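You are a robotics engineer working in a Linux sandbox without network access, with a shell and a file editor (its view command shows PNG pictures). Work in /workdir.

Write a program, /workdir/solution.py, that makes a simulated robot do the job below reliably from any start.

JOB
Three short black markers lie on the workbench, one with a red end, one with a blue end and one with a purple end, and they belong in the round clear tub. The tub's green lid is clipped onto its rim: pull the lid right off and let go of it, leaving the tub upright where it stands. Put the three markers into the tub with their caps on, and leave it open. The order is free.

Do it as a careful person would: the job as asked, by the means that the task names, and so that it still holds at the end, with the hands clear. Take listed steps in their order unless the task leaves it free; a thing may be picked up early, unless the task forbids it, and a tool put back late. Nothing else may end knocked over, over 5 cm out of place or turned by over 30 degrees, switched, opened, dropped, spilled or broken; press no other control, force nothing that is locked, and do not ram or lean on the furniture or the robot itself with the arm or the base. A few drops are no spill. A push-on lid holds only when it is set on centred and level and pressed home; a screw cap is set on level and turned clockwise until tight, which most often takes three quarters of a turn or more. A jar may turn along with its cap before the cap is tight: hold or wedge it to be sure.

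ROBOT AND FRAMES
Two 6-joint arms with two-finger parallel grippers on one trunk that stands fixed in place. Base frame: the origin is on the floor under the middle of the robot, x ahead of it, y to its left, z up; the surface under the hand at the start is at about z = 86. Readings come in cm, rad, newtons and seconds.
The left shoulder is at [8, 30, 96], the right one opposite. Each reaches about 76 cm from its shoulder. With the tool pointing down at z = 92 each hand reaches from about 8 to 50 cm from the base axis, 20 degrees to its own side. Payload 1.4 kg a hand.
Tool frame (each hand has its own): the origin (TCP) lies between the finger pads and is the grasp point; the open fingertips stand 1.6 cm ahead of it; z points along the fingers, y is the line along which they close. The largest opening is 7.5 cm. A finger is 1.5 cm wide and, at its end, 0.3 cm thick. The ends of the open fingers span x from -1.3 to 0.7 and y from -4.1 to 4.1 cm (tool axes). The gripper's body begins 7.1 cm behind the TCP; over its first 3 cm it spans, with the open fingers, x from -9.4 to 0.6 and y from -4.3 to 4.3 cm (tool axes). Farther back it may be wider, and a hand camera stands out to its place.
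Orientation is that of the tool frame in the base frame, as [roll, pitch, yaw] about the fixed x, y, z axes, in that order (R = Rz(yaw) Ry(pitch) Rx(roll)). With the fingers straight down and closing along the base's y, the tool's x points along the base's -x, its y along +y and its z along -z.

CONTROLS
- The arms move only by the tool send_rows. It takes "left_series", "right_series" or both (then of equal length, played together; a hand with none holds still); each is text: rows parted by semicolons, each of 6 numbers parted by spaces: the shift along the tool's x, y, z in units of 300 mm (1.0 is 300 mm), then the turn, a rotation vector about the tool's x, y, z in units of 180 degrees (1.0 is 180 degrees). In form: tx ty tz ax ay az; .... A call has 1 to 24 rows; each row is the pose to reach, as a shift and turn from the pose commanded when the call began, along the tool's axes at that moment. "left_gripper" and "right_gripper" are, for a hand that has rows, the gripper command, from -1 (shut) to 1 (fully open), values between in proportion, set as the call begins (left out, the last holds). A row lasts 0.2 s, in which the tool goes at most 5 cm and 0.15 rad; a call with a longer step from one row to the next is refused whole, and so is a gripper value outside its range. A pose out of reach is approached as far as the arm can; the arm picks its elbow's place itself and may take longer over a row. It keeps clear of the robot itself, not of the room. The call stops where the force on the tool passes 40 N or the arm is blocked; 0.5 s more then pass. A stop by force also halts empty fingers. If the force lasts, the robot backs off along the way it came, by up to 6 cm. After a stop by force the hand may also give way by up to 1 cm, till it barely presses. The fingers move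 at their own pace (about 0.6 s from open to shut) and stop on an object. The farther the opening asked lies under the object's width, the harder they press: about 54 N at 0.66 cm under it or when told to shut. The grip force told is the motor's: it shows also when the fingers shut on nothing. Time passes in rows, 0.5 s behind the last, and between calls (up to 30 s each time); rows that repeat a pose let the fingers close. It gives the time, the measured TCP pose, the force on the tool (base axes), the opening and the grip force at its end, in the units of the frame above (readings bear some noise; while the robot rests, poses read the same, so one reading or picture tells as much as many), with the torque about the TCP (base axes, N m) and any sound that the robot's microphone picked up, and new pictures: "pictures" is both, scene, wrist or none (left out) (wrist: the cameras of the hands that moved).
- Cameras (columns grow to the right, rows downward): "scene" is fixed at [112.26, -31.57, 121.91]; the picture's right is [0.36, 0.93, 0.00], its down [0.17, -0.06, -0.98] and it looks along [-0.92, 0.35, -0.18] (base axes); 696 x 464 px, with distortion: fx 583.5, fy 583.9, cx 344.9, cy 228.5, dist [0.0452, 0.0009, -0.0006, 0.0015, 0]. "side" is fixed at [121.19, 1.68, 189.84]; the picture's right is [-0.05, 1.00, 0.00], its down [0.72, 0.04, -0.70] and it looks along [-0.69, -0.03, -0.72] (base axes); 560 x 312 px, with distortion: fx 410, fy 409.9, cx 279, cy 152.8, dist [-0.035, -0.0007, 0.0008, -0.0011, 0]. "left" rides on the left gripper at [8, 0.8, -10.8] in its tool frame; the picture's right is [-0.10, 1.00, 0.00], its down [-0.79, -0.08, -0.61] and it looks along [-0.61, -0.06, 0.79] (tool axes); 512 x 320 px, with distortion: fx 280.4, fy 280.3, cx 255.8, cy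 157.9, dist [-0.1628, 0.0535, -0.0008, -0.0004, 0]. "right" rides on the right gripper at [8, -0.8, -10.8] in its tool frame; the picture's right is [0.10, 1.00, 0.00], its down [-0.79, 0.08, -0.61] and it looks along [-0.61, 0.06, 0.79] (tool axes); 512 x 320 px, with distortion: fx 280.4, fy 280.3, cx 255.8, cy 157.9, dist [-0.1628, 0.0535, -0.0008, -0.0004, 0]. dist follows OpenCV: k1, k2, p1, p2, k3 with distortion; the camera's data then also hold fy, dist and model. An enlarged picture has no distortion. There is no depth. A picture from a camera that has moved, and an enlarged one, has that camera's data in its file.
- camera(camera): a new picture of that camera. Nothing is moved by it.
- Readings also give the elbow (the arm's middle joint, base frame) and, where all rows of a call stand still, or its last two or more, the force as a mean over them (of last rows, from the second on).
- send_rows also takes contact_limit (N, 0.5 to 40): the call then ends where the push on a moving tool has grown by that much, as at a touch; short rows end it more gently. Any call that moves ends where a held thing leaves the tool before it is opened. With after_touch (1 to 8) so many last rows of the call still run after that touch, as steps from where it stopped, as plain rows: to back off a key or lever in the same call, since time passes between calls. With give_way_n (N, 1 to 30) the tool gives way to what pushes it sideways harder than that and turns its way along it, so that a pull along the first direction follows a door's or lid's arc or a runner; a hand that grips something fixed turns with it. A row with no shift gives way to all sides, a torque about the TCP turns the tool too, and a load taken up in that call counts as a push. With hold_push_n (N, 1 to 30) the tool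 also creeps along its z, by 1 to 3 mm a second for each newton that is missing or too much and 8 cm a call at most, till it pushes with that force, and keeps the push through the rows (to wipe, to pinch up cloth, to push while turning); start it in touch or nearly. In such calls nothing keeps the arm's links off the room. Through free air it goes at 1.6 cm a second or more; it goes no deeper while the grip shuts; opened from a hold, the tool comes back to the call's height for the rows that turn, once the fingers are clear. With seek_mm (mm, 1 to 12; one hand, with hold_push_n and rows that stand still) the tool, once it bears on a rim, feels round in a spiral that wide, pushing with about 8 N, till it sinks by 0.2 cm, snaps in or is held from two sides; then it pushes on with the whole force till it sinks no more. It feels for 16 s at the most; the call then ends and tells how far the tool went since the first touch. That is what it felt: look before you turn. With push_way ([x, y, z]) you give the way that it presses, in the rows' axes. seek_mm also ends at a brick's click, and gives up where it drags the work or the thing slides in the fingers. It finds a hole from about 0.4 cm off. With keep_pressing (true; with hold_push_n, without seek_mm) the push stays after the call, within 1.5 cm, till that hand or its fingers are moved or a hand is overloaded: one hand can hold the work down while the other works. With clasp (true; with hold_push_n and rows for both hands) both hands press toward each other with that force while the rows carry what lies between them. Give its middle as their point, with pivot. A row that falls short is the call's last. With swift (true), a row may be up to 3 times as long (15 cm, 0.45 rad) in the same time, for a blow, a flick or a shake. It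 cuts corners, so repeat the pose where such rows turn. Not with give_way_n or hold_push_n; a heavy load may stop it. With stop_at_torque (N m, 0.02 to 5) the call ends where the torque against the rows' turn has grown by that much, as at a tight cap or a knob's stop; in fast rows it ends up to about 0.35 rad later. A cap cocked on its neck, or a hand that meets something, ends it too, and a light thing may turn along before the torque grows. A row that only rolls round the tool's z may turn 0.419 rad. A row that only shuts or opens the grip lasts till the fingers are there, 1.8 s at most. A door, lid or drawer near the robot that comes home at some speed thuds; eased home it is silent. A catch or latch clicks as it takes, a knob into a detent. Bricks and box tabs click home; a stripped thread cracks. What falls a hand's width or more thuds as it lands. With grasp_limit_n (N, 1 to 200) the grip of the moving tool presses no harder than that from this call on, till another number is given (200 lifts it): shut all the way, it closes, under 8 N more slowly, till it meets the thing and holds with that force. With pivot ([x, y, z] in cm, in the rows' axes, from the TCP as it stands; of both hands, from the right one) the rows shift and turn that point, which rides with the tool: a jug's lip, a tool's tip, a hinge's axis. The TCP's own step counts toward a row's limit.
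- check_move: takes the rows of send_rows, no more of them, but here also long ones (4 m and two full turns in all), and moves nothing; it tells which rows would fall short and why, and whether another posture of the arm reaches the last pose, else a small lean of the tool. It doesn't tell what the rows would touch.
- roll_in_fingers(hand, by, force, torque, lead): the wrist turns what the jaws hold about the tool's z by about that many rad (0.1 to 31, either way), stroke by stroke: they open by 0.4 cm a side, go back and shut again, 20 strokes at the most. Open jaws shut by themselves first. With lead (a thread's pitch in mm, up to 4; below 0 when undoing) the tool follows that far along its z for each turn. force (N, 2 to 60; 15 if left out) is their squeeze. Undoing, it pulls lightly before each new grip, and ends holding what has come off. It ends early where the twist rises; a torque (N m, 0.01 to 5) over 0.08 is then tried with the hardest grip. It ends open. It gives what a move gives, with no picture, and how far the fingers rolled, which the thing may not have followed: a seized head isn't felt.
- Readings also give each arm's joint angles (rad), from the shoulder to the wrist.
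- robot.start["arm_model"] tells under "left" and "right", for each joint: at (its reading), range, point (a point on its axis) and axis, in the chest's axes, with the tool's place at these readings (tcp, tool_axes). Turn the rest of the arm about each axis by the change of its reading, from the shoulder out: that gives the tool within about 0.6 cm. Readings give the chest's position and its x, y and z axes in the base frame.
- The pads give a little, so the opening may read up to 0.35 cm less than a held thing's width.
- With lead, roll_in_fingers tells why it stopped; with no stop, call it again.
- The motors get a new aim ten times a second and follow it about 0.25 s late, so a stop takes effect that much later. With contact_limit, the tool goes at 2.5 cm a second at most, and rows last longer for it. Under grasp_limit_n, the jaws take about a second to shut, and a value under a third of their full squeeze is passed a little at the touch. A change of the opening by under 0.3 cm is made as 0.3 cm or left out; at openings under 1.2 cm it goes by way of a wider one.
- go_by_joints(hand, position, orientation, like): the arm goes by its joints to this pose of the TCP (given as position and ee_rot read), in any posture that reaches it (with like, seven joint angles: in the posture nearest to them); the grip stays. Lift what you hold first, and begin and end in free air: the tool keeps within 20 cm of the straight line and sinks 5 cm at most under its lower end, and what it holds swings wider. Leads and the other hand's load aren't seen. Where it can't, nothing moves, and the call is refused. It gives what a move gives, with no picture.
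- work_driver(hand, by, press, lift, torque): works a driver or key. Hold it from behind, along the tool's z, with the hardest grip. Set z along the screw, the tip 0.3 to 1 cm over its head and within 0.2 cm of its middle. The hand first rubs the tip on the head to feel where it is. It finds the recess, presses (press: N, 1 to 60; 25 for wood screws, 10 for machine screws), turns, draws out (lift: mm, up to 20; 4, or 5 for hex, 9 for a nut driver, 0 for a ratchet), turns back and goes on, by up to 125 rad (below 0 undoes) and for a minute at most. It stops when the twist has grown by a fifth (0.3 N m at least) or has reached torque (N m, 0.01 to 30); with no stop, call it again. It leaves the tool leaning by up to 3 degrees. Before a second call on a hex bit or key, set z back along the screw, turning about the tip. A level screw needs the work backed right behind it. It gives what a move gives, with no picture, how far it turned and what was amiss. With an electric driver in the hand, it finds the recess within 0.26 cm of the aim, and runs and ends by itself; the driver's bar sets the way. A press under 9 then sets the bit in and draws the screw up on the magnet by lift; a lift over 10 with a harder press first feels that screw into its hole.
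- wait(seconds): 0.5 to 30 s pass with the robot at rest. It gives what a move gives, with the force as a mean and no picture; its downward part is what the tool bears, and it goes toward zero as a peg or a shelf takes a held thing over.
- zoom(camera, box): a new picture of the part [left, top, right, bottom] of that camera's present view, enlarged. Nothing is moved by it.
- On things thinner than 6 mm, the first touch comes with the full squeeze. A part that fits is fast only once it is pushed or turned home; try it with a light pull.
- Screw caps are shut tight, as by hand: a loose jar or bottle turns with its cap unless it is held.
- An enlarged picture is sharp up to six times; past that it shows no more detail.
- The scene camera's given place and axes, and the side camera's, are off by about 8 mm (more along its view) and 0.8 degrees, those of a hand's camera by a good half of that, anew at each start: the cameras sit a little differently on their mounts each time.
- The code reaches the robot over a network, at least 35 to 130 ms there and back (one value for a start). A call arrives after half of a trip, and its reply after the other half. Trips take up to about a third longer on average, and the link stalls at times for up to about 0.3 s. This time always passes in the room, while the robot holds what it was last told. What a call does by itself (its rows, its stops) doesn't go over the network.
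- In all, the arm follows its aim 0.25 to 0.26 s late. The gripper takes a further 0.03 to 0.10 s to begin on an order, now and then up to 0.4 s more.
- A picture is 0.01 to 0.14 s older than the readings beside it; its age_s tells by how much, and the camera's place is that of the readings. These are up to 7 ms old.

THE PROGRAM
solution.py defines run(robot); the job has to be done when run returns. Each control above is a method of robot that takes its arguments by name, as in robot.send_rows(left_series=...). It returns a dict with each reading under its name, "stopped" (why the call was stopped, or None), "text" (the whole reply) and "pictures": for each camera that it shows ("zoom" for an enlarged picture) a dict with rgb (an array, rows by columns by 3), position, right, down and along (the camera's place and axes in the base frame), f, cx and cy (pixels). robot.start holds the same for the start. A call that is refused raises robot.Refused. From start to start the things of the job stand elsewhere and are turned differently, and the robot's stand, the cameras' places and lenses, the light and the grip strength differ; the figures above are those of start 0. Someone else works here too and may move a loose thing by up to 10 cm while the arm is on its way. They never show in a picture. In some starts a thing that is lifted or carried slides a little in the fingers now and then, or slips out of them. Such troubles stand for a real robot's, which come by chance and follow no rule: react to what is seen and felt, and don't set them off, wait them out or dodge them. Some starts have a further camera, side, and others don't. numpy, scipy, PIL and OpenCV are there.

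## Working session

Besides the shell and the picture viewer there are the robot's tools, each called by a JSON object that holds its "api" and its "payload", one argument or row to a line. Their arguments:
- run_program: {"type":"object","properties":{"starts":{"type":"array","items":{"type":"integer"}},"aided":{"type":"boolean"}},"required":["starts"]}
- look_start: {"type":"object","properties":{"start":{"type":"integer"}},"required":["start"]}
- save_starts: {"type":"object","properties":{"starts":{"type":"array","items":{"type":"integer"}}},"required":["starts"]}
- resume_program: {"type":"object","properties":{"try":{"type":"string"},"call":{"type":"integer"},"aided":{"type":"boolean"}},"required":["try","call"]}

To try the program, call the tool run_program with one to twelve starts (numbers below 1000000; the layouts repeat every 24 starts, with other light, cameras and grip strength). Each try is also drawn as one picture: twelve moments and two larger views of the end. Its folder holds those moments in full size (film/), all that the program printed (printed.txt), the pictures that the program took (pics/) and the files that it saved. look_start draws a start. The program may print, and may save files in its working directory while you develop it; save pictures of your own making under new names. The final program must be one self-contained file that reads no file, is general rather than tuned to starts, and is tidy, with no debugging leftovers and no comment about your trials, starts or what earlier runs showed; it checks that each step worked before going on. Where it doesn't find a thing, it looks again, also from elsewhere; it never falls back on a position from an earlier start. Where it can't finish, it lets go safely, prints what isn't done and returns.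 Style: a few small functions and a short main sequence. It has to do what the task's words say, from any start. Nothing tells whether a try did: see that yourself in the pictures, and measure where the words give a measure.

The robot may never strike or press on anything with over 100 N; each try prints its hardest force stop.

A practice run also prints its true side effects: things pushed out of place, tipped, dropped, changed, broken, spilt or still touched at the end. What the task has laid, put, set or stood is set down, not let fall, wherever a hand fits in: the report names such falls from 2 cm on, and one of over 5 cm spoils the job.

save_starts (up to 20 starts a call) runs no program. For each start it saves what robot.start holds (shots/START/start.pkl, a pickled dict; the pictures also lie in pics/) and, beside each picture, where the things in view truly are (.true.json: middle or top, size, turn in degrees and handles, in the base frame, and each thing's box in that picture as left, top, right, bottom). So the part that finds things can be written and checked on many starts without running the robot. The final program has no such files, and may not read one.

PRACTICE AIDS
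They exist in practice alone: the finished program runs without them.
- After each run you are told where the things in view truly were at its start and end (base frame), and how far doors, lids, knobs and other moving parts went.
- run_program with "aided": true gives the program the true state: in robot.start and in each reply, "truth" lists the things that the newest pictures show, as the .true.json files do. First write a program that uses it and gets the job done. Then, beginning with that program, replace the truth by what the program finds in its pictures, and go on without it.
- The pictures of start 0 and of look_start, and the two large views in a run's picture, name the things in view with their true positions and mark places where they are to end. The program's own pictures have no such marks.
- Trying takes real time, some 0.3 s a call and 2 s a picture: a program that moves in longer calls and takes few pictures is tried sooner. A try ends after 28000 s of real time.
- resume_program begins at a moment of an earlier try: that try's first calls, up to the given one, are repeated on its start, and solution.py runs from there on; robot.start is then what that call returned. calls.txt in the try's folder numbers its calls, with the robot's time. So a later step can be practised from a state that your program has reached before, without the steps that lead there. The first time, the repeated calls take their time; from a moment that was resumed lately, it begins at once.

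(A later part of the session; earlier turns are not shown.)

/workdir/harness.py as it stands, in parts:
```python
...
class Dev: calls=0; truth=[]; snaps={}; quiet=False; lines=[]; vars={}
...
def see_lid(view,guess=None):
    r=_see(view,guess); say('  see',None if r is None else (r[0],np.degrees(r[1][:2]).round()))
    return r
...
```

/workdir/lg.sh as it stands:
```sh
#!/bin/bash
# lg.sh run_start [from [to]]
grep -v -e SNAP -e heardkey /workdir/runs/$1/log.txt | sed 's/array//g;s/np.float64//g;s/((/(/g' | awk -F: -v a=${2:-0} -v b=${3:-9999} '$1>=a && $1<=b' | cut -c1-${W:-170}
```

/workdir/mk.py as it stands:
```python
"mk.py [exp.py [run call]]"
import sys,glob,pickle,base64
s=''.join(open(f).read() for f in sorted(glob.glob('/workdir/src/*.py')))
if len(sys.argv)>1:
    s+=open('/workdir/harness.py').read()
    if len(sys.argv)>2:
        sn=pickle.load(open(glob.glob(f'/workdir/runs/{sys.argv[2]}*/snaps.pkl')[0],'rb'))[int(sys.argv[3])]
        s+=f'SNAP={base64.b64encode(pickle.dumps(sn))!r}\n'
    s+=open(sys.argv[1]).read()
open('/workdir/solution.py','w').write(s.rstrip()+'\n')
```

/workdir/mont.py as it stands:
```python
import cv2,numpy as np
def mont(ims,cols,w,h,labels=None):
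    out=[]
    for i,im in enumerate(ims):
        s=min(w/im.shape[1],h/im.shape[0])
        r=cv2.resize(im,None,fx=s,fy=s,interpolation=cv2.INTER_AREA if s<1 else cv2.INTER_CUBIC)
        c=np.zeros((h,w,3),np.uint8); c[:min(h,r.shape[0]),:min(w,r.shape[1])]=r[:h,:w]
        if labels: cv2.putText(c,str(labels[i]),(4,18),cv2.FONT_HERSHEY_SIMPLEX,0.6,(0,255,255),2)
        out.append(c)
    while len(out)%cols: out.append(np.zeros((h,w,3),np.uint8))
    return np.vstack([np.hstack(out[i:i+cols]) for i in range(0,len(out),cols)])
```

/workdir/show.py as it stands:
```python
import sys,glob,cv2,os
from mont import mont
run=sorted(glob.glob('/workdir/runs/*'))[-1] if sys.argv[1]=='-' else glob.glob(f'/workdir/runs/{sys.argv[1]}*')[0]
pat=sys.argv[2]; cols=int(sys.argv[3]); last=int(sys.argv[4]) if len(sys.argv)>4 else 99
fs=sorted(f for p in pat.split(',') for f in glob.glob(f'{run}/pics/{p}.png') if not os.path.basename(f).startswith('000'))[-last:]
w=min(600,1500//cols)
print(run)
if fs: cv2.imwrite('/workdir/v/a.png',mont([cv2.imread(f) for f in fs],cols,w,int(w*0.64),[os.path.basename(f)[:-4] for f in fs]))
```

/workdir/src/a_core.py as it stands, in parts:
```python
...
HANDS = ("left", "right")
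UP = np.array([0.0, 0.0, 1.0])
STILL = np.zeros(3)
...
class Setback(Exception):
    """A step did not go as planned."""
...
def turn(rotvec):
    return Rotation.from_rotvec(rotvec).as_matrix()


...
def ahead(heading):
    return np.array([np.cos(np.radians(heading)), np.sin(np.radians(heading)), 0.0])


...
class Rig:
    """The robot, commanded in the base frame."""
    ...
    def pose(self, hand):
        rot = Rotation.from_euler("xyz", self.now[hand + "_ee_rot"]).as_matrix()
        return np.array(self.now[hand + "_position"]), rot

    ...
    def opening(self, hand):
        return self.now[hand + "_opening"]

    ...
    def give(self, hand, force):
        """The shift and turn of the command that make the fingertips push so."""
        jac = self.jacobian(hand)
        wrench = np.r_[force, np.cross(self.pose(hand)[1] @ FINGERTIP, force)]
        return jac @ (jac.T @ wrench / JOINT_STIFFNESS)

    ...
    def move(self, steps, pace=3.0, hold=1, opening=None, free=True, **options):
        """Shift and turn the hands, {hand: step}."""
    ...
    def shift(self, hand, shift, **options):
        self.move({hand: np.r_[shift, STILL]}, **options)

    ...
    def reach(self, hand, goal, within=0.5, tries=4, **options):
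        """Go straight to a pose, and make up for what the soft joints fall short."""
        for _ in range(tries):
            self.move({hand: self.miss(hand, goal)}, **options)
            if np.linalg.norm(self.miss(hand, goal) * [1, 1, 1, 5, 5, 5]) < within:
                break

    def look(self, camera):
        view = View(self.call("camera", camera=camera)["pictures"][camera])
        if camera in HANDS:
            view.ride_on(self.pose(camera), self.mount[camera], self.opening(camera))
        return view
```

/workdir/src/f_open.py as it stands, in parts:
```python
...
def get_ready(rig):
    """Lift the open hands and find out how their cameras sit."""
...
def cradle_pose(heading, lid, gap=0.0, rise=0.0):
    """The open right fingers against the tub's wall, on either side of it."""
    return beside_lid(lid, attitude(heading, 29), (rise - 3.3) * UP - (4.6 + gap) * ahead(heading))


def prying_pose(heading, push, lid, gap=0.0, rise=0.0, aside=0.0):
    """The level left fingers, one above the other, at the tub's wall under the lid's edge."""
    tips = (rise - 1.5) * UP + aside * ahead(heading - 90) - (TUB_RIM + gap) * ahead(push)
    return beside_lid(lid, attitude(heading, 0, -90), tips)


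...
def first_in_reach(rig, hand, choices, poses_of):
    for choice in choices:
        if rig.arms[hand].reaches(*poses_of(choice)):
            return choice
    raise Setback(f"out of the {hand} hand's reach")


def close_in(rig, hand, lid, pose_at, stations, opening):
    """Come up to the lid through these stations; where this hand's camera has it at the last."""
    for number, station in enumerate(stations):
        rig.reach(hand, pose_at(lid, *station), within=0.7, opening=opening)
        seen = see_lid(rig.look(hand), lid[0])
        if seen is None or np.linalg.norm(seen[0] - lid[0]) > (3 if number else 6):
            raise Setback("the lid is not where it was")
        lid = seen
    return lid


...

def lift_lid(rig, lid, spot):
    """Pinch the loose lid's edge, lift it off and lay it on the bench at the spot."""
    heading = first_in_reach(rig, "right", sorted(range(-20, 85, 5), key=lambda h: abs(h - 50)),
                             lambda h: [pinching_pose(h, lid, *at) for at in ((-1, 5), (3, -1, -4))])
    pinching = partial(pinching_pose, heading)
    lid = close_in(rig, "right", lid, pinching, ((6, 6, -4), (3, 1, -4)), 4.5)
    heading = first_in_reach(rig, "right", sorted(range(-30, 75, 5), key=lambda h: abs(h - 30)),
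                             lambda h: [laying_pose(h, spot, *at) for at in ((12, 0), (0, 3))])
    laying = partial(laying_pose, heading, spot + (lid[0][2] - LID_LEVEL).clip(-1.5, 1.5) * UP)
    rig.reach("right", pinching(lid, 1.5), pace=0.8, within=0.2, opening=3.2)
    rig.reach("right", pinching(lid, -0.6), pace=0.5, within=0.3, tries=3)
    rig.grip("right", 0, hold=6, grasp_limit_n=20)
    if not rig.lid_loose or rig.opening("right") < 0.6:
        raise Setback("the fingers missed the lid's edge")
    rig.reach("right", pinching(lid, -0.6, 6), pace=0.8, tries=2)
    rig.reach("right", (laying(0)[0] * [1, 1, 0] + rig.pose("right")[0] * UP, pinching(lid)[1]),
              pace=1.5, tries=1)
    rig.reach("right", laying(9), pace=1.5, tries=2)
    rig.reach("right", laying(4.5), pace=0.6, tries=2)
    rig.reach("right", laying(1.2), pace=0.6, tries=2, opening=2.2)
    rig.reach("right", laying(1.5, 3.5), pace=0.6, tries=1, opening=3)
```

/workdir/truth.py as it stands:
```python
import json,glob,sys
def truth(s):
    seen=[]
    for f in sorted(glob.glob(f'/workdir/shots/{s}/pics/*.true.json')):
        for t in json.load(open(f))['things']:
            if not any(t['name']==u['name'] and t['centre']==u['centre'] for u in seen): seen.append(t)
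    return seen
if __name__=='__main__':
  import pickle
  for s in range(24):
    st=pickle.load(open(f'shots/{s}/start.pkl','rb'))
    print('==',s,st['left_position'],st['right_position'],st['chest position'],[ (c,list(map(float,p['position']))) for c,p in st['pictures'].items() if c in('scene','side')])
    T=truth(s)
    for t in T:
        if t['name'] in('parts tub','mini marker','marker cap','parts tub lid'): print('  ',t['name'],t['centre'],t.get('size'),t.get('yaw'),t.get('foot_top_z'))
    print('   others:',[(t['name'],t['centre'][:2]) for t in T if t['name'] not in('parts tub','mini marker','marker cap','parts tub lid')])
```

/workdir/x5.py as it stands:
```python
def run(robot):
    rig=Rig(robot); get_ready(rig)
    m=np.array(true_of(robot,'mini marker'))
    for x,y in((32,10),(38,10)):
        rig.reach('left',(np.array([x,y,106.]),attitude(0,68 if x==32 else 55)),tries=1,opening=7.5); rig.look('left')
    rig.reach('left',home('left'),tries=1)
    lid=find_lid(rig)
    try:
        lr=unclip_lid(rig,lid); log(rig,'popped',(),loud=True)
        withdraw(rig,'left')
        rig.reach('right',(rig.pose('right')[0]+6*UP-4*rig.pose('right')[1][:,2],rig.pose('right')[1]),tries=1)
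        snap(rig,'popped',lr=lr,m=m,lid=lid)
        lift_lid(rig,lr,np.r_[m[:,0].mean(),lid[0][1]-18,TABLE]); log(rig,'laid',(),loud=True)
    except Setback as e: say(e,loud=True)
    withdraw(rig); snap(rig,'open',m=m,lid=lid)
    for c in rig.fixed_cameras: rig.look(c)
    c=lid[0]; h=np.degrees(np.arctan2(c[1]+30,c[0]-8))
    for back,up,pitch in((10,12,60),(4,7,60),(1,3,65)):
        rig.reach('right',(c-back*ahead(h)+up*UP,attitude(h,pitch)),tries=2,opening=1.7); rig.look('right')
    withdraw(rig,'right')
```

{"api": "resume_program", "payload": {
  "try": "019_start20",
  "call": 48,
  "aided": true
}}

```text
start 20: the program ran to its end; ended at 85 s after 21 calls; force stops 0; side effects: tub is still touched; tub/cap is still touched; picture: runs/021_start20/film.png
truly, at the start (base frame, cm): parts tub middle [61.4, -14.6, 91.5], turned -20.0 degrees; mini marker middle [52.3, -5.0, 86.9], turned -90.0 degrees; mini marker middle [58.3, 1.0, 86.9], turned -90.0 degrees; mini marker middle [52.3, 8.0, 86.9], turned -90.0 degrees; marker cap middle [49.3, 8.0, 86.9], turned -90.0 degrees; marker cap middle [49.3, -5.0, 86.9], turned -90.0 degrees; parts tub lid middle [61.4, -14.6, 96.7], turned -20.0 degrees; thick printed peg middle [70.5, -34.5, 87.5], turned -90.0 degrees; printed peg middle [72.0, -29.5, 87.5], turned -90.0 degrees; marker cap middle [55.3, 1.0, 86.9], turned -90.0 degrees; printed hook middle [73.1, -41.6, 86.4], turned -140.0 degrees; index card middle [73.0, -16.5, 86.1], turned -94.0 degrees; bent steel tab middle [77.2, 32.0, 88.7], turned to 40.0 degrees (shut -20.0, open 70.0); printed roller middle [77.8, 36.4, 89.5], turned -90.0 degrees; model gear middle [77.5, 19.2, 86.3], turned -84.0 degrees; model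 kit runner middle [76.0, 16.0, 86.3], turned -84.0 degrees
truly, at the end (base frame, cm): parts tub middle [62.3, -14.2, 91.8], turned -18.0 degrees; mini marker middle [52.3, -5.0, 86.9], turned -90.0 degrees; mini marker middle [58.3, 1.0, 86.9], turned -90.0 degrees; mini marker middle [52.3, 8.0, 86.9], turned -90.0 degrees; parts tub lid middle [62.1, -14.5, 97.0], turned -18.0 degrees; marker cap middle [55.3, 1.0, 86.9], turned -90.0 degrees; marker cap middle [49.3, -5.0, 86.9], turned -90.0 degrees; index card middle [73.0, -16.5, 86.1], turned -94.0 degrees; index card middle [73.5, -1.5, 86.1], turned -87.0 degrees; printed peg middle [72.0, -29.5, 87.5], turned -90.0 degrees; thick printed peg middle [70.5, -34.5, 87.5], turned -90.0 degrees; marker cap middle [49.3, 8.0, 86.9], turned -90.0 degrees; index card middle [84.0, -2.0, 86.1], turned -97.0 degrees; printed base plate middle [83.5, -18.5, 86.6], turned -86.0 degrees; printed hook middle [80.1, -32.9, 86.4], turned -65.0 degrees; model wheel middle [74.7, 13.3, 86.3], turned -84.0 degrees
truly, parts that move: bent steel tab turns from -20 (shut) to 70 (open) degrees: 40 at the start, 40 to 40 on the way, 40 at the end
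```

```bash
cd /workdir && W=190 ./lg.sh 021_start20; cat > t13.py <<'E'
from dv import *
fs=sorted(glob.glob('runs/021_start20/pics/*left.png'))[1:]
cv2.imwrite('v/a.png',mont([cv2.imread(f)[60:220,200:360] for f in fs],4,360,360,[f[-12:] for f in fs]))
E
python t13.py
```

```text
92: .|l[60.9 -8.2 95.3] f[-7 6 2] o0.0|r[59 -19.4 95 ] f[1 -2 1]|[61.0 -14.5 91.6]t1|[61.0 -14.3 96.8]t1
93: .|l[61.1 -8.4 95.3] f[4 5 0] o0.0|r[59.1 -19.2 94.9] f[6 -8 1]|[61.2 -14.4 91.5]t0|[61.2 -14.4 96.7]t1
94: .|l[61.1 -8.6 95.3] f[-2 12 2] o0.0|r[59.1 -19.1 95 ] f[-3 -12 -1]|[61.3 -14.5 91.5]t0|[61.3 -14.4 96.8]t0
95: .|l[61.2 -8.7 95.3] f[-4 16 2] o0.0|r[59.2 -18.9 95 ] f[-2 -16 -1]|[61.5 -14.5 91.5]t0|[61.5 -14.5 96.7]t0
96: .|l[61.5 -8.8 95.4] f[-6 21 2] o0.0|r[59.5 -18.7 95 ] f[1 -20 1]|[61.9 -14.5 91.5]t0|[61.9 -14.5 96.7]t1
97: .|l[61.5 -8.8 95.1] f[-6 21 2] o1.3|r[59.6 -18.6 95 ] f[1 -20 1]|[62.1 -14.4 91.6]t2|[62.0 -14.5 96.9]t2
99: .|l[61.5 -8.8 95 ] f[-4 20 1] o1.8|r[59.6 -18.6 95 ] f[1 -20 1]|[62.1 -14.3 91.7]t2|[62.0 -14.5 96.9]t3
101: .|l[61.6 -8.8 94.8] f[-3 20 1] o2.2|r[59.7 -18.6 95 ] f[2 -20 1]|[62.2 -14.3 91.7]t3|[62.0 -14.5 97.0]t3
103: .|l[61.5 -8.8 94.7] f[-3 20 1] o2.8|r[59.7 -18.6 95 ] f[1 -20 0]|[62.2 -14.3 91.7]t3|[62.0 -14.5 97.0]t3
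105: .|l[61.5 -8.8 94.5] f[5 17 -1] o3.3|r[59.7 -18.6 95 ] f[2 -20 0]|[62.2 -14.2 91.7]t3|[62.0 -14.5 97.0]t3
107: .|l[61.5 -8.8 94.4] f[-6 21 1] o3.8|r[59.7 -18.6 95 ] f[1 -19 1]|[62.2 -14.2 91.7]t3|[62.1 -14.5 97.0]t4
109: .|l[61.6 -8.8 94.4] f[-7 22 1] o4.3|r[59.8 -18.6 95 ] f[0 -19 1]|[62.3 -14.2 91.8]t4|[62.1 -14.5 97.0]t4
```

View /workdir/v/a.png

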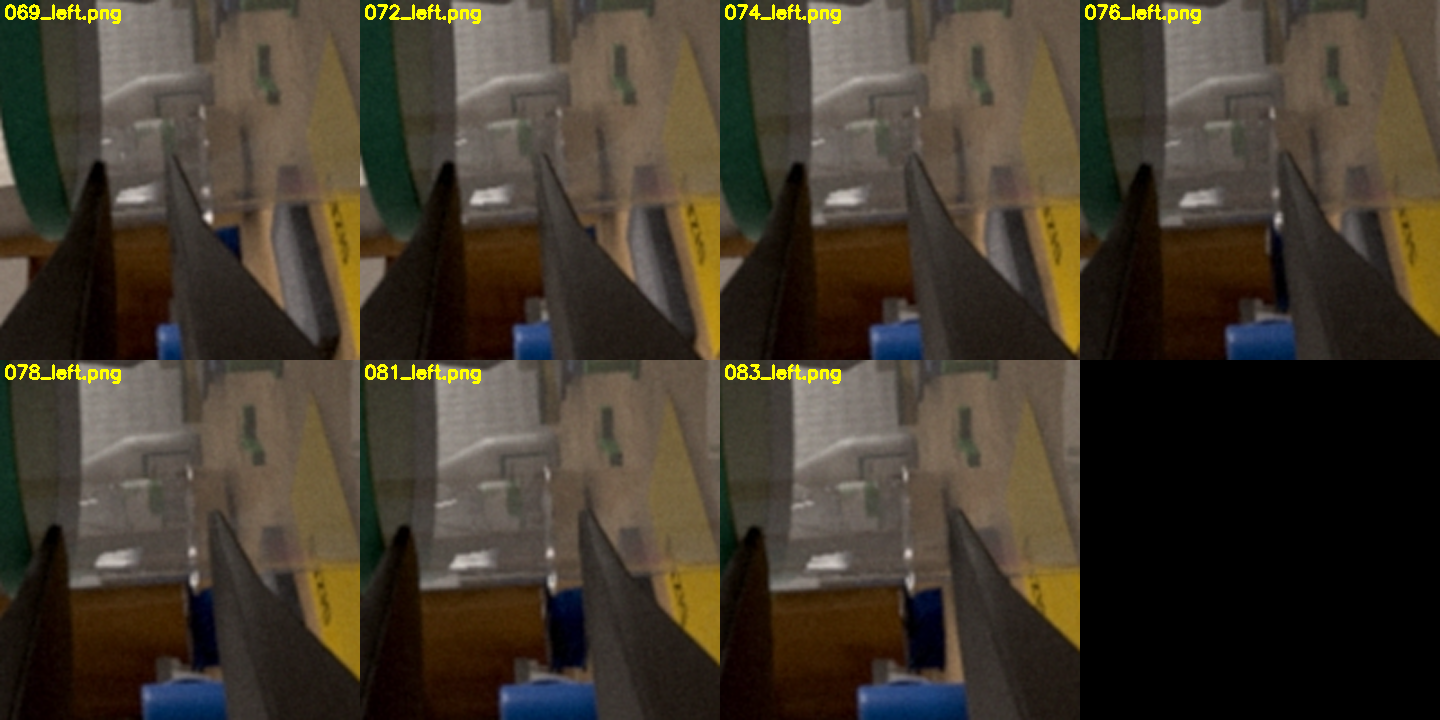

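```bash
cd /workdir && python - <<'E'
p='src/f_open.py'; s=open(p).read()
a=s.index('def close_in'); b=s.index('def lift_lid')
s=s[:a]+'''def close_in(rig, hand, lid, pose_at, stations):
    """Come up to the lid through these stations; where this hand's camera has it at the last."""
    for number, (*station, opening) in enumerate(stations):
        for _ in range(1 if number else 3):
            rig.reach(hand, pose_at(lid, *station), within=0.7, opening=opening)
            lid, before = see_lid(rig.look(hand), lid[0]), lid
            if lid is None:
                raise Setback(f"the {hand} camera does not show the lid")
            if np.linalg.norm(lid[0] - before[0]) < 3:
                break
        else:
            raise Setback("the lid is not where it was")
    return lid


def squeeze(rig, goals, way, force):
    """Press the hands toward each other, along way, while they keep their poses."""
    for _ in range(12):
        more = np.clip(force - (rig.force("right") - rig.force("left")) @ way / 2, -4, 4)
        miss = {h: rig.miss(h, goals[h]) for h in HANDS}
        apart = np.r_[way, STILL] * ((miss["left"] - miss["right"])[:3] @ way) / 2
        if more > 0 and apart[:3] @ way < -2:
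            raise Setback("the tub is not between the hands")
        if abs(more) < 1.5 and (force < 5 or miss["left"][2] < 0.25):
            break
        steps = {h: rig.give(h, side * more * way) + 0.6 * (miss[h] - side * apart)
                 for h, side in (("left", 1), ("right", -1))}
        rig.move(steps, pace=0.8, free=False)


def spread_fingers(rig):
    """Open the left fingers with the lower one standing still, till well after the lid pops."""
    while rig.opening("left") < 3.2 and not rig.lid_loose:
        wider = 0.5 if rig.opening("left") > 1 else 1.3
        rig.shift("left", wider / 2 * UP, opening=rig.opening("left") + wider, hold=2, free=False)
    if rig.lid_loose:
        rig.shift("left", 0.5 * UP, opening=rig.opening("left") + 1, hold=2, free=False)


def unclip_lid(rig, lid):
    """Clamp the tub between the hands and open the left fingers under the lid's edge. The tub is
    leaned so that the lower finger bears on its wall and holds it down as the upper one lifts."""
    right = first_in_reach(rig, "right", range(85, 20, -3), lambda h: [
        cradle_pose(h, lid, *at) for at in ((-1, 0), (5, 6))])
    left = first_in_reach(rig, "left", range(-105, -40, 3), lambda h: [
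        prying_pose(h, h - 10, lid, *at) for at in ((-1, 6), (4, 0, 4))])
    push = left - np.clip((left - right + 180) / 2, 0, 15)
    cradle, prying = partial(cradle_pose, right), partial(prying_pose, left, push)
    from_right = close_in(rig, "right", lid, cradle, ((7, 9, 7.5), (3, 6.5, 7.5)))
    rig.reach("right", cradle(from_right, 2))
    stations = (8, 7.5, 4, 0), (3, 1.5, 4, 4.5)
    for force, lean in ((13, 0.05), (19, 0.08), (25, 0.1)):
        rig.reach("right", cradle(from_right), pace=0.8, within=0.25)
        lid, stations = close_in(rig, "left", lid, prying, stations), stations[-1:]
        if np.linalg.norm((lid[0] - from_right[0])[:2]) > 5:
            raise Setback("the tub has been moved")
        rig.reach("left", prying(lid, 1.2), pace=0.8, within=0.2, opening=0)
        rig.reach("left", prying(lid), pace=0.5, within=0.25, tries=2)
        position, rot = prying(lid, 0, 0.9)
        goals = {"left": (position, turn(lean * ahead(left - 90)) @ rot), "right": cradle(from_right)}
        try:
            squeeze(rig, goals, ahead(push), force)
            spread_fingers(rig)
        finally:
            squeeze(rig, {**goals, "left": rig.pose("left")}, ahead(push), 2)
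        rig.move({"left": np.r_[-3 * ahead(push), STILL],
                  "right": rig.miss("right", cradle(from_right, 1))}, pace=0.8)
        if rig.lid_loose:
            return from_right
    raise Setback("the lid stayed clipped on")


'''+s[b:]
s=s.replace("pinching, ((6, 6, -4), (3, 1, -4)), 4.5)","pinching, ((7, 6, -4, 0), (3, 1, -4, 4.5)))")
open(p,'w').write(s)
s=open('x5.py').read().replace("rig=Rig(robot); get_ready(rig)","rig=Rig(robot); get_ready(rig); Dev.vars['fine']=1").replace("for x,y in((32,10),(38,10)):","for x,y in((30,10),(36,10)):").replace("68 if x==32 else 55","80 if x==30 else 70")
open('x5.py','w').write(s)
E
python mk.py x5.py; W=150 ./lg.sh 019_start22 38 60;  python show.py 019_start22 '*right,*scene' 4 8
```

```text
38: m[-0.2 -0 -0.1]|l[52.7 -14.4 95.4] a[-79 -2 0] f[5 -4 -2] o2.3|tub[53.6 -26.1 91.5]t0|lid[53.6 -26.2 96.8]t0
39: m[0.2 -0 0.5]|l[52.2 -14.4 103.5] a[-79 -1 1] f[-1 1 -3] o2.3|tub[53.6 -26.1 91.5]t0|lid[53.6 -26.2 96.8]t0
40: m[-0.3 -0 -0.8]|l[33.3 30 104.8] a[-3 75 -1] f[3 -1 1] o2.3|tub[53.6 -26.1 91.5]t0|lid[53.6 -26.2 96.8]t0
41: m[0.1 -0.1 -0.9]|r[49.8 -34.4 103.1] a[65 28 -2] f[-5 4 -2] o7.5|tub[53.6 -26.1 91.5]t0|lid[53.6 -26.2 96.8]t0
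44: m[-0 0.1 -0 ]|r[49.5 -38.9 103.4] a[49 16 -4] f[2 -4 2] o4.5|tub[53.6 -26.1 91.5]t0|lid[53.6 -26.2 96.8]t0
45: see ([56.3 -25 95 ]) ([-3 0]))
46: m[-0.1 0.1 -0.1]|r[53.1 -35.2 96.6] a[50 13 -1] f[-0 -0 3] o4.5|tub[53.6 -26.1 91.5]t0|lid[53.6 -26.2 96.8]t0
47: see ([54.2 -25.5 96 ]) ([-1 4]))
48: m[0 0 0.1]|r[48.8 -32 96.9] a[49 16 -3] f[3 -2 -1] o3.2|tub[53.6 -26.1 91.5]t0|lid[53.6 -26.2 96.8]t0
49: m[0.1 -0.1 -0 ]|r[50.1 -30.3 96.9] a[49 17 -2] f[-3 0 1] o3.2|tub[54.2 -25.4 91.5]t0|lid[54.2 -25.5 96.8]t0
52: m[-0.1 -0 -0.3]|r[50.1 -29.9 103.1] a[49 16 -2] f[-1 -0 -2] o1.0|tub[52.5 -27.2 91.5]t0|lid[54.1 -24.7 101.7]t11
53: m[-0.9 -2.2 -0.1]|r[44.4 -45.3 103.3] a[49 17 -2] f[-2 7 -2] o1.0|tub[52.5 -27.2 91.5]t0|lid[48.6 -39.9 102.2]t11
54: m[0.1 -0 0.1]|r[43.5 -47.4 95 ] a[30 30 -0] f[2 -3 -0] o1.0|tub[52.5 -27.2 91.5]t0|lid[48.7 -43.5 92.2]t25
56: m[-0.2 0 -0.2]|r[43.7 -47.4 90.8] a[30 29 -0] f[-2 0 4] o1.0|tub[52.5 -27.2 91.5]t0|lid[49.1 -43.5 88.5]t20
57: m[-0.1 0 -0.5]|r[43.6 -47.5 87.8] a[30 30 -0] f[-3 0 6] o2.2|tub[52.5 -27.2 91.5]t0|lid[49.1 -43.5 86.8]t2
58: m[-0.6 -0.3 -0.5]|r[41.1 -48.9 88.1] a[30 28 -1] f[2 3 2] o3.0|tub[52.5 -27.2 91.5]t0|lid[49.2 -43.4 86.5]t0
58: laid|tub[52.5 -27.2 91.5]t0|lid[49.2 -43.4 86.5]t0
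59: m[0.9 0.1 1.7]|r[38.4 -50 89.8] a[30 31 1] f[-0 2 -3] o3.0|tub[52.5 -27.2 91.5]t0|lid[49.2 -43.4 86.5]t0
60: m[-0.1 0.3 0.3]|r[39.4 -50.2 103.7] a[30 30 -1] f[1 -1 -2] o3.0|tub[52.5 -27.2 91.5]t0|lid[49.2 -43.4 86.5]t0
/workdir/runs/019_start22
```

View /workdir/v/a.png

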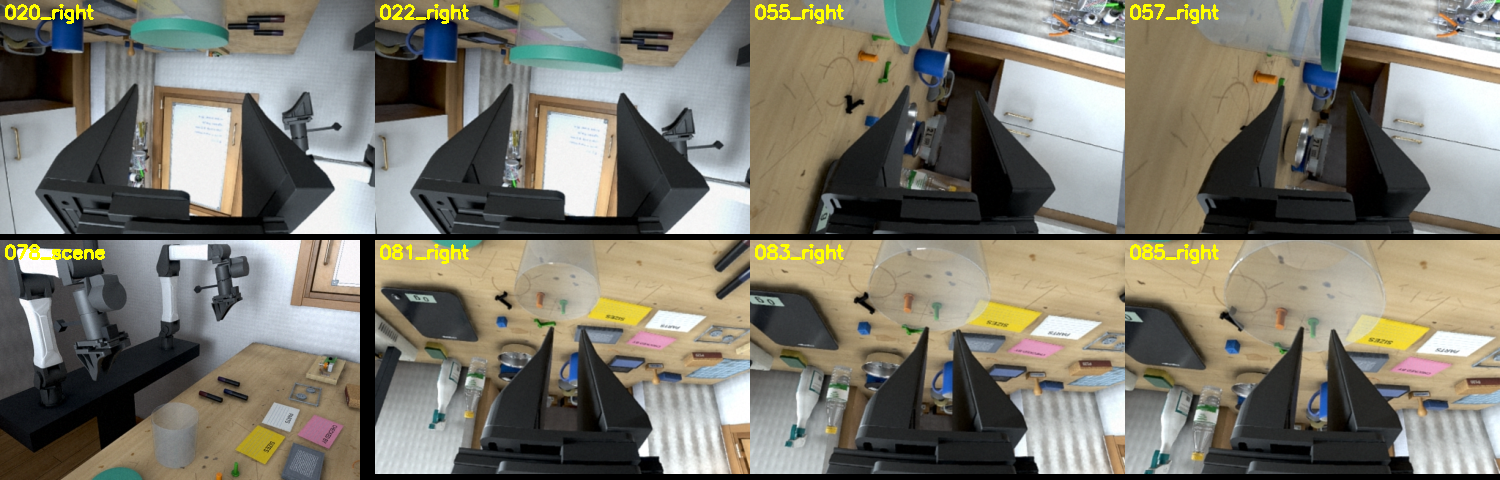

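```bash
cd /workdir && sed -i 's/(7, 6, -4, 0), (3, 1, -4, 4.5)/(7, 6, 4, 0), (3, 1, 4, 4.5)/; s/((-1, 5), (3, -1, -4))/((-1, 5), (3, -1, 4))/' src/f_open.py && cat > t13.py <<'E'
from dv import *
fs=sorted(glob.glob('runs/019_start22/pics/*right.png'))[-3:]
cv2.imwrite('v/a.png',mont([cv2.imread(f)[0:170,130:380] for f in fs],3,560,380,[f[-13:] for f in fs]))
E
python t13.py; python - <<'E'
s=open('/workdir/src/f_open.py').read()
s=s.replace('''    rig.reach("right", pinching(lid, -0.6, 6), pace=0.8, tries=2)
''','''    for rise in (0.7, 1.4, 2.1, 2.8, 3.5, 6): #DEV
        rig.reach("right", pinching(lid, -0.6, rise), pace=0.8, tries=1)
''')
open('/workdir/src/f_open.py','w').write(s)
E
python mk.py x5.py
```

```text
(no output)
```

View /workdir/v/a.png

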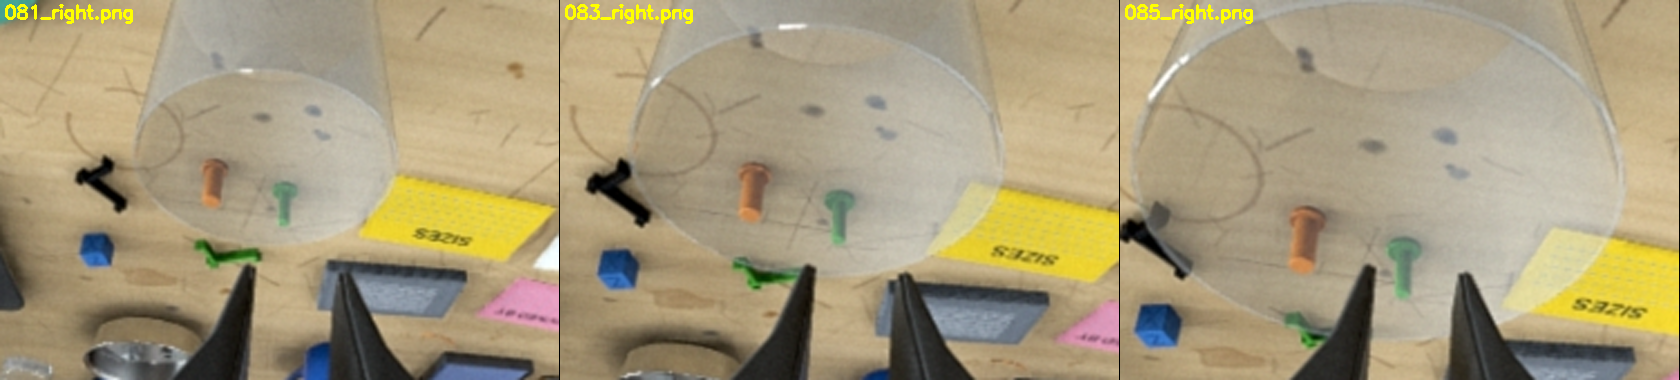

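{"api": "run_program", "payload": {
  "starts": [2,20,22],
  "aided": true
}}

```text
start 2: the program ran to its end; ended at 116 s after 85 calls; force stops 0; side effects: none; picture: runs/022_start2/film.png
truly, at the start (base frame, cm): parts tub middle [44.8, -25.5, 91.5], turned 134.0 degrees; mini marker middle [42.3, 0.0, 86.9], turned -90.0 degrees; mini marker middle [48.3, 6.0, 86.9], turned -90.0 degrees; mini marker middle [42.3, 13.0, 86.9], turned -90.0 degrees; marker cap middle [39.3, 13.0, 86.9], turned -90.0 degrees; parts tub lid middle [44.8, -25.5, 96.7], turned 134.0 degrees; marker cap middle [45.3, 6.0, 86.9], turned -90.0 degrees; thick printed peg middle [60.5, -29.5, 87.5], turned -90.0 degrees; printed hook middle [63.1, -36.6, 86.4], turned -140.0 degrees; model gear middle [67.5, 24.2, 86.3], turned -84.0 degrees; model kit runner middle [66.0, 21.0, 86.3], turned -84.0 degrees; bent steel tab middle [67.2, 37.0, 88.7], turned to 40.0 degrees (shut -20.0, open 70.0); model wheel middle [64.7, 18.3, 86.3], turned -84.0 degrees; printed peg middle [62.0, -24.5, 87.5], turned -90.0 degrees; printed roller middle [67.8, 41.4, 89.5], turned -90.0 degrees; marker cap middle [39.3, 0.0, 86.9], turned -90.0 degrees
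truly, at the end (base frame, cm): parts tub middle [45.6, -23.7, 91.5], turned 139.0 degrees; mini marker middle [42.3, 0.0, 86.9], turned -90.0 degrees; mini marker middle [48.3, 6.0, 86.9], turned -90.0 degrees; mini marker middle [42.3, 13.0, 86.9], turned -90.0 degrees; parts tub lid middle [44.2, -43.5, 86.5], turned 121.0 degrees; marker cap middle [39.3, 13.0, 86.9], turned -90.0 degrees; marker cap middle [45.3, 6.0, 86.9], turned -90.0 degrees; thick printed peg middle [60.5, -29.5, 87.5], turned -90.0 degrees; printed peg middle [62.0, -24.5, 87.5], turned -90.0 degrees; printed hook middle [63.1, -36.6, 86.4], turned -140.0 degrees; marker cap middle [39.3, 0.0, 86.9], turned -90.0 degrees; bent steel tab middle [67.2, 37.0, 88.7], turned to 40.0 degrees (shut -20.0, open 70.0); model kit runner middle [66.0, 21.0, 86.3], turned -84.0 degrees; model gear middle [67.5, 24.2, 86.3], turned -84.0 degrees; model wheel middle [64.7, 18.3, 86.3], turned -84.0 degrees; printed roller middle [67.8, 41.4, 89.5], turned -90.0 degrees
truly, parts that move: bent steel tab turns from -20 (shut) to 70 (open) degrees: 40 at the start, 40 to 40 on the way, 40 at the end; bench scale tare button slides from 0 (shut) to 2 (open) mm: -0 at the start, -0 to -0 on the way, -0 at the end
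45: popped|tub[44.7 -24.6 91.5]t0|lid[44.5 -24.7 97.3]t7
70: laid|tub[45.6 -23.7 91.5]t0|lid[44.2 -43.5 86.5]t0

start 20: the program ran to its end; ended at 116 s after 77 calls; force stops 0; side effects: none; picture: runs/022_start20/film.png
truly, at the start (base frame, cm): parts tub middle [61.4, -14.6, 91.5], turned -20.0 degrees; mini marker middle [52.3, -5.0, 86.9], turned -90.0 degrees; mini marker middle [58.3, 1.0, 86.9], turned -90.0 degrees; mini marker middle [52.3, 8.0, 86.9], turned -90.0 degrees; marker cap middle [49.3, 8.0, 86.9], turned -90.0 degrees; marker cap middle [49.3, -5.0, 86.9], turned -90.0 degrees; parts tub lid middle [61.4, -14.6, 96.7], turned -20.0 degrees; thick printed peg middle [70.5, -34.5, 87.5], turned -90.0 degrees; printed peg middle [72.0, -29.5, 87.5], turned -90.0 degrees; marker cap middle [55.3, 1.0, 86.9], turned -90.0 degrees; printed hook middle [73.1, -41.6, 86.4], turned -140.0 degrees; index card middle [73.0, -16.5, 86.1], turned -94.0 degrees; bent steel tab middle [77.2, 32.0, 88.7], turned to 40.0 degrees (shut -20.0, open 70.0); printed roller middle [77.8, 36.4, 89.5], turned -90.0 degrees; model gear middle [77.5, 19.2, 86.3], turned -84.0 degrees; model kit runner middle [76.0, 16.0, 86.3], turned -84.0 degrees
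truly, at the end (base frame, cm): parts tub middle [60.0, -12.9, 91.5], turned -20.0 degrees; mini marker middle [52.3, -5.0, 86.9], turned -90.0 degrees; mini marker middle [58.3, 1.0, 86.9], turned -90.0 degrees; mini marker middle [52.3, 8.0, 86.9], turned -90.0 degrees; parts tub lid middle [54.0, -30.9, 86.5], turned -43.0 degrees; marker cap middle [49.3, 8.0, 86.9], turned -90.0 degrees; marker cap middle [49.3, -5.0, 86.9], turned -90.0 degrees; thick printed peg middle [70.5, -34.5, 87.5], turned -90.0 degrees; marker cap middle [55.3, 1.0, 86.9], turned -90.0 degrees; printed peg middle [72.0, -29.5, 87.5], turned -90.0 degrees; printed hook middle [73.1, -41.6, 86.4], turned -140.0 degrees
truly, parts that move: bent steel tab turns from -20 (shut) to 70 (open) degrees: 40 at the start, 40 to 40 on the way, 40 at the end; bench scale tare button slides from 0 (shut) to 2 (open) mm: -0 at the start, -0 to -0 on the way, -0 at the end
36: popped|tub[60.1 -14.2 91.5]t0|lid[60.2 -14.4 97.2]t6
60: laid|tub[60.0 -12.9 91.5]t0|lid[54.0 -30.9 86.5]t0

start 22: the program ran to its end; ended at 130 s after 98 calls; force stops 1, the hardest at 40 N; side effects: tub/cap is still touched; picture: runs/022_start22/film.png
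truly, at the start (base frame, cm): parts tub middle [54.6, -26.7, 91.5], turned -48.0 degrees; mini marker middle [47.3, 0.0, 86.9], turned -90.0 degrees; mini marker middle [53.3, 6.0, 86.9], turned -90.0 degrees; mini marker middle [47.3, 13.0, 86.9], turned -90.0 degrees; marker cap middle [44.3, 13.0, 86.9], turned -90.0 degrees; parts tub lid middle [54.6, -26.7, 96.7], turned -48.0 degrees; marker cap middle [50.3, 6.0, 86.9], turned -90.0 degrees; marker cap middle [44.3, 0.0, 86.9], turned -90.0 degrees; model kit runner middle [71.0, 21.0, 86.3], turned -84.0 degrees; model gear middle [72.5, 24.2, 86.3], turned -84.0 degrees; model wheel middle [69.7, 18.3, 86.3], turned -84.0 degrees; bent steel tab middle [72.2, 37.0, 88.7], turned to 40.0 degrees (shut -20.0, open 70.0); thick printed peg middle [65.5, -29.5, 87.5], turned -90.0 degrees; printed roller middle [72.8, 41.4, 89.5], turned -90.0 degrees; printed peg middle [67.0, -24.5, 87.5], turned -90.0 degrees; printed hook middle [68.1, -36.6, 86.4], turned -140.0 degrees
truly, at the end (base frame, cm): parts tub middle [55.1, -23.9, 91.5], turned -37.0 degrees; mini marker middle [47.3, 0.0, 86.9], turned -90.0 degrees; mini marker middle [53.3, 6.0, 86.9], turned -90.0 degrees; mini marker middle [47.3, 13.0, 86.9], turned -90.0 degrees; parts tub lid middle [35.0, 31.0, 98.7], turned 7.0 degrees; marker cap middle [44.3, 13.0, 86.9], turned -90.0 degrees; marker cap middle [50.3, 6.0, 86.9], turned -90.0 degrees; thick printed peg middle [65.5, -29.5, 87.5], turned -90.0 degrees; marker cap middle [44.3, 0.0, 86.9], turned -90.0 degrees; printed peg middle [67.0, -24.5, 87.5], turned -90.0 degrees; printed hook middle [68.1, -36.6, 86.4], turned -140.0 degrees; bent steel tab middle [72.2, 37.0, 88.7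], turned to 40.0 degrees (shut -20.0, open 70.0); model kit runner middle [71.0, 21.0, 86.3], turned -84.0 degrees; model wheel middle [69.7, 18.3, 86.3], turned -84.0 degrees; model gear middle [72.5, 24.2, 86.3], turned -84.0 degrees; printed roller middle [72.8, 41.4, 89.5], turned -90.0 degrees
truly, parts that move: bent steel tab turns from -20 (shut) to 70 (open) degrees: 40 at the start, 40 to 40 on the way, 40 at the end; slotted bracket slides from -5 (shut) to 5 (open) mm: 0 at the start, 0 to 0 on the way, 0 at the end; bench scale tare button slides from 0 (shut) to 2 (open) mm: -0 at the start, -0 to -0 on the way, -0 at the end
80: stopped in row 2 (left hand): the force on the tool passed its limit at 40 N (the readings are from after the stop)
```

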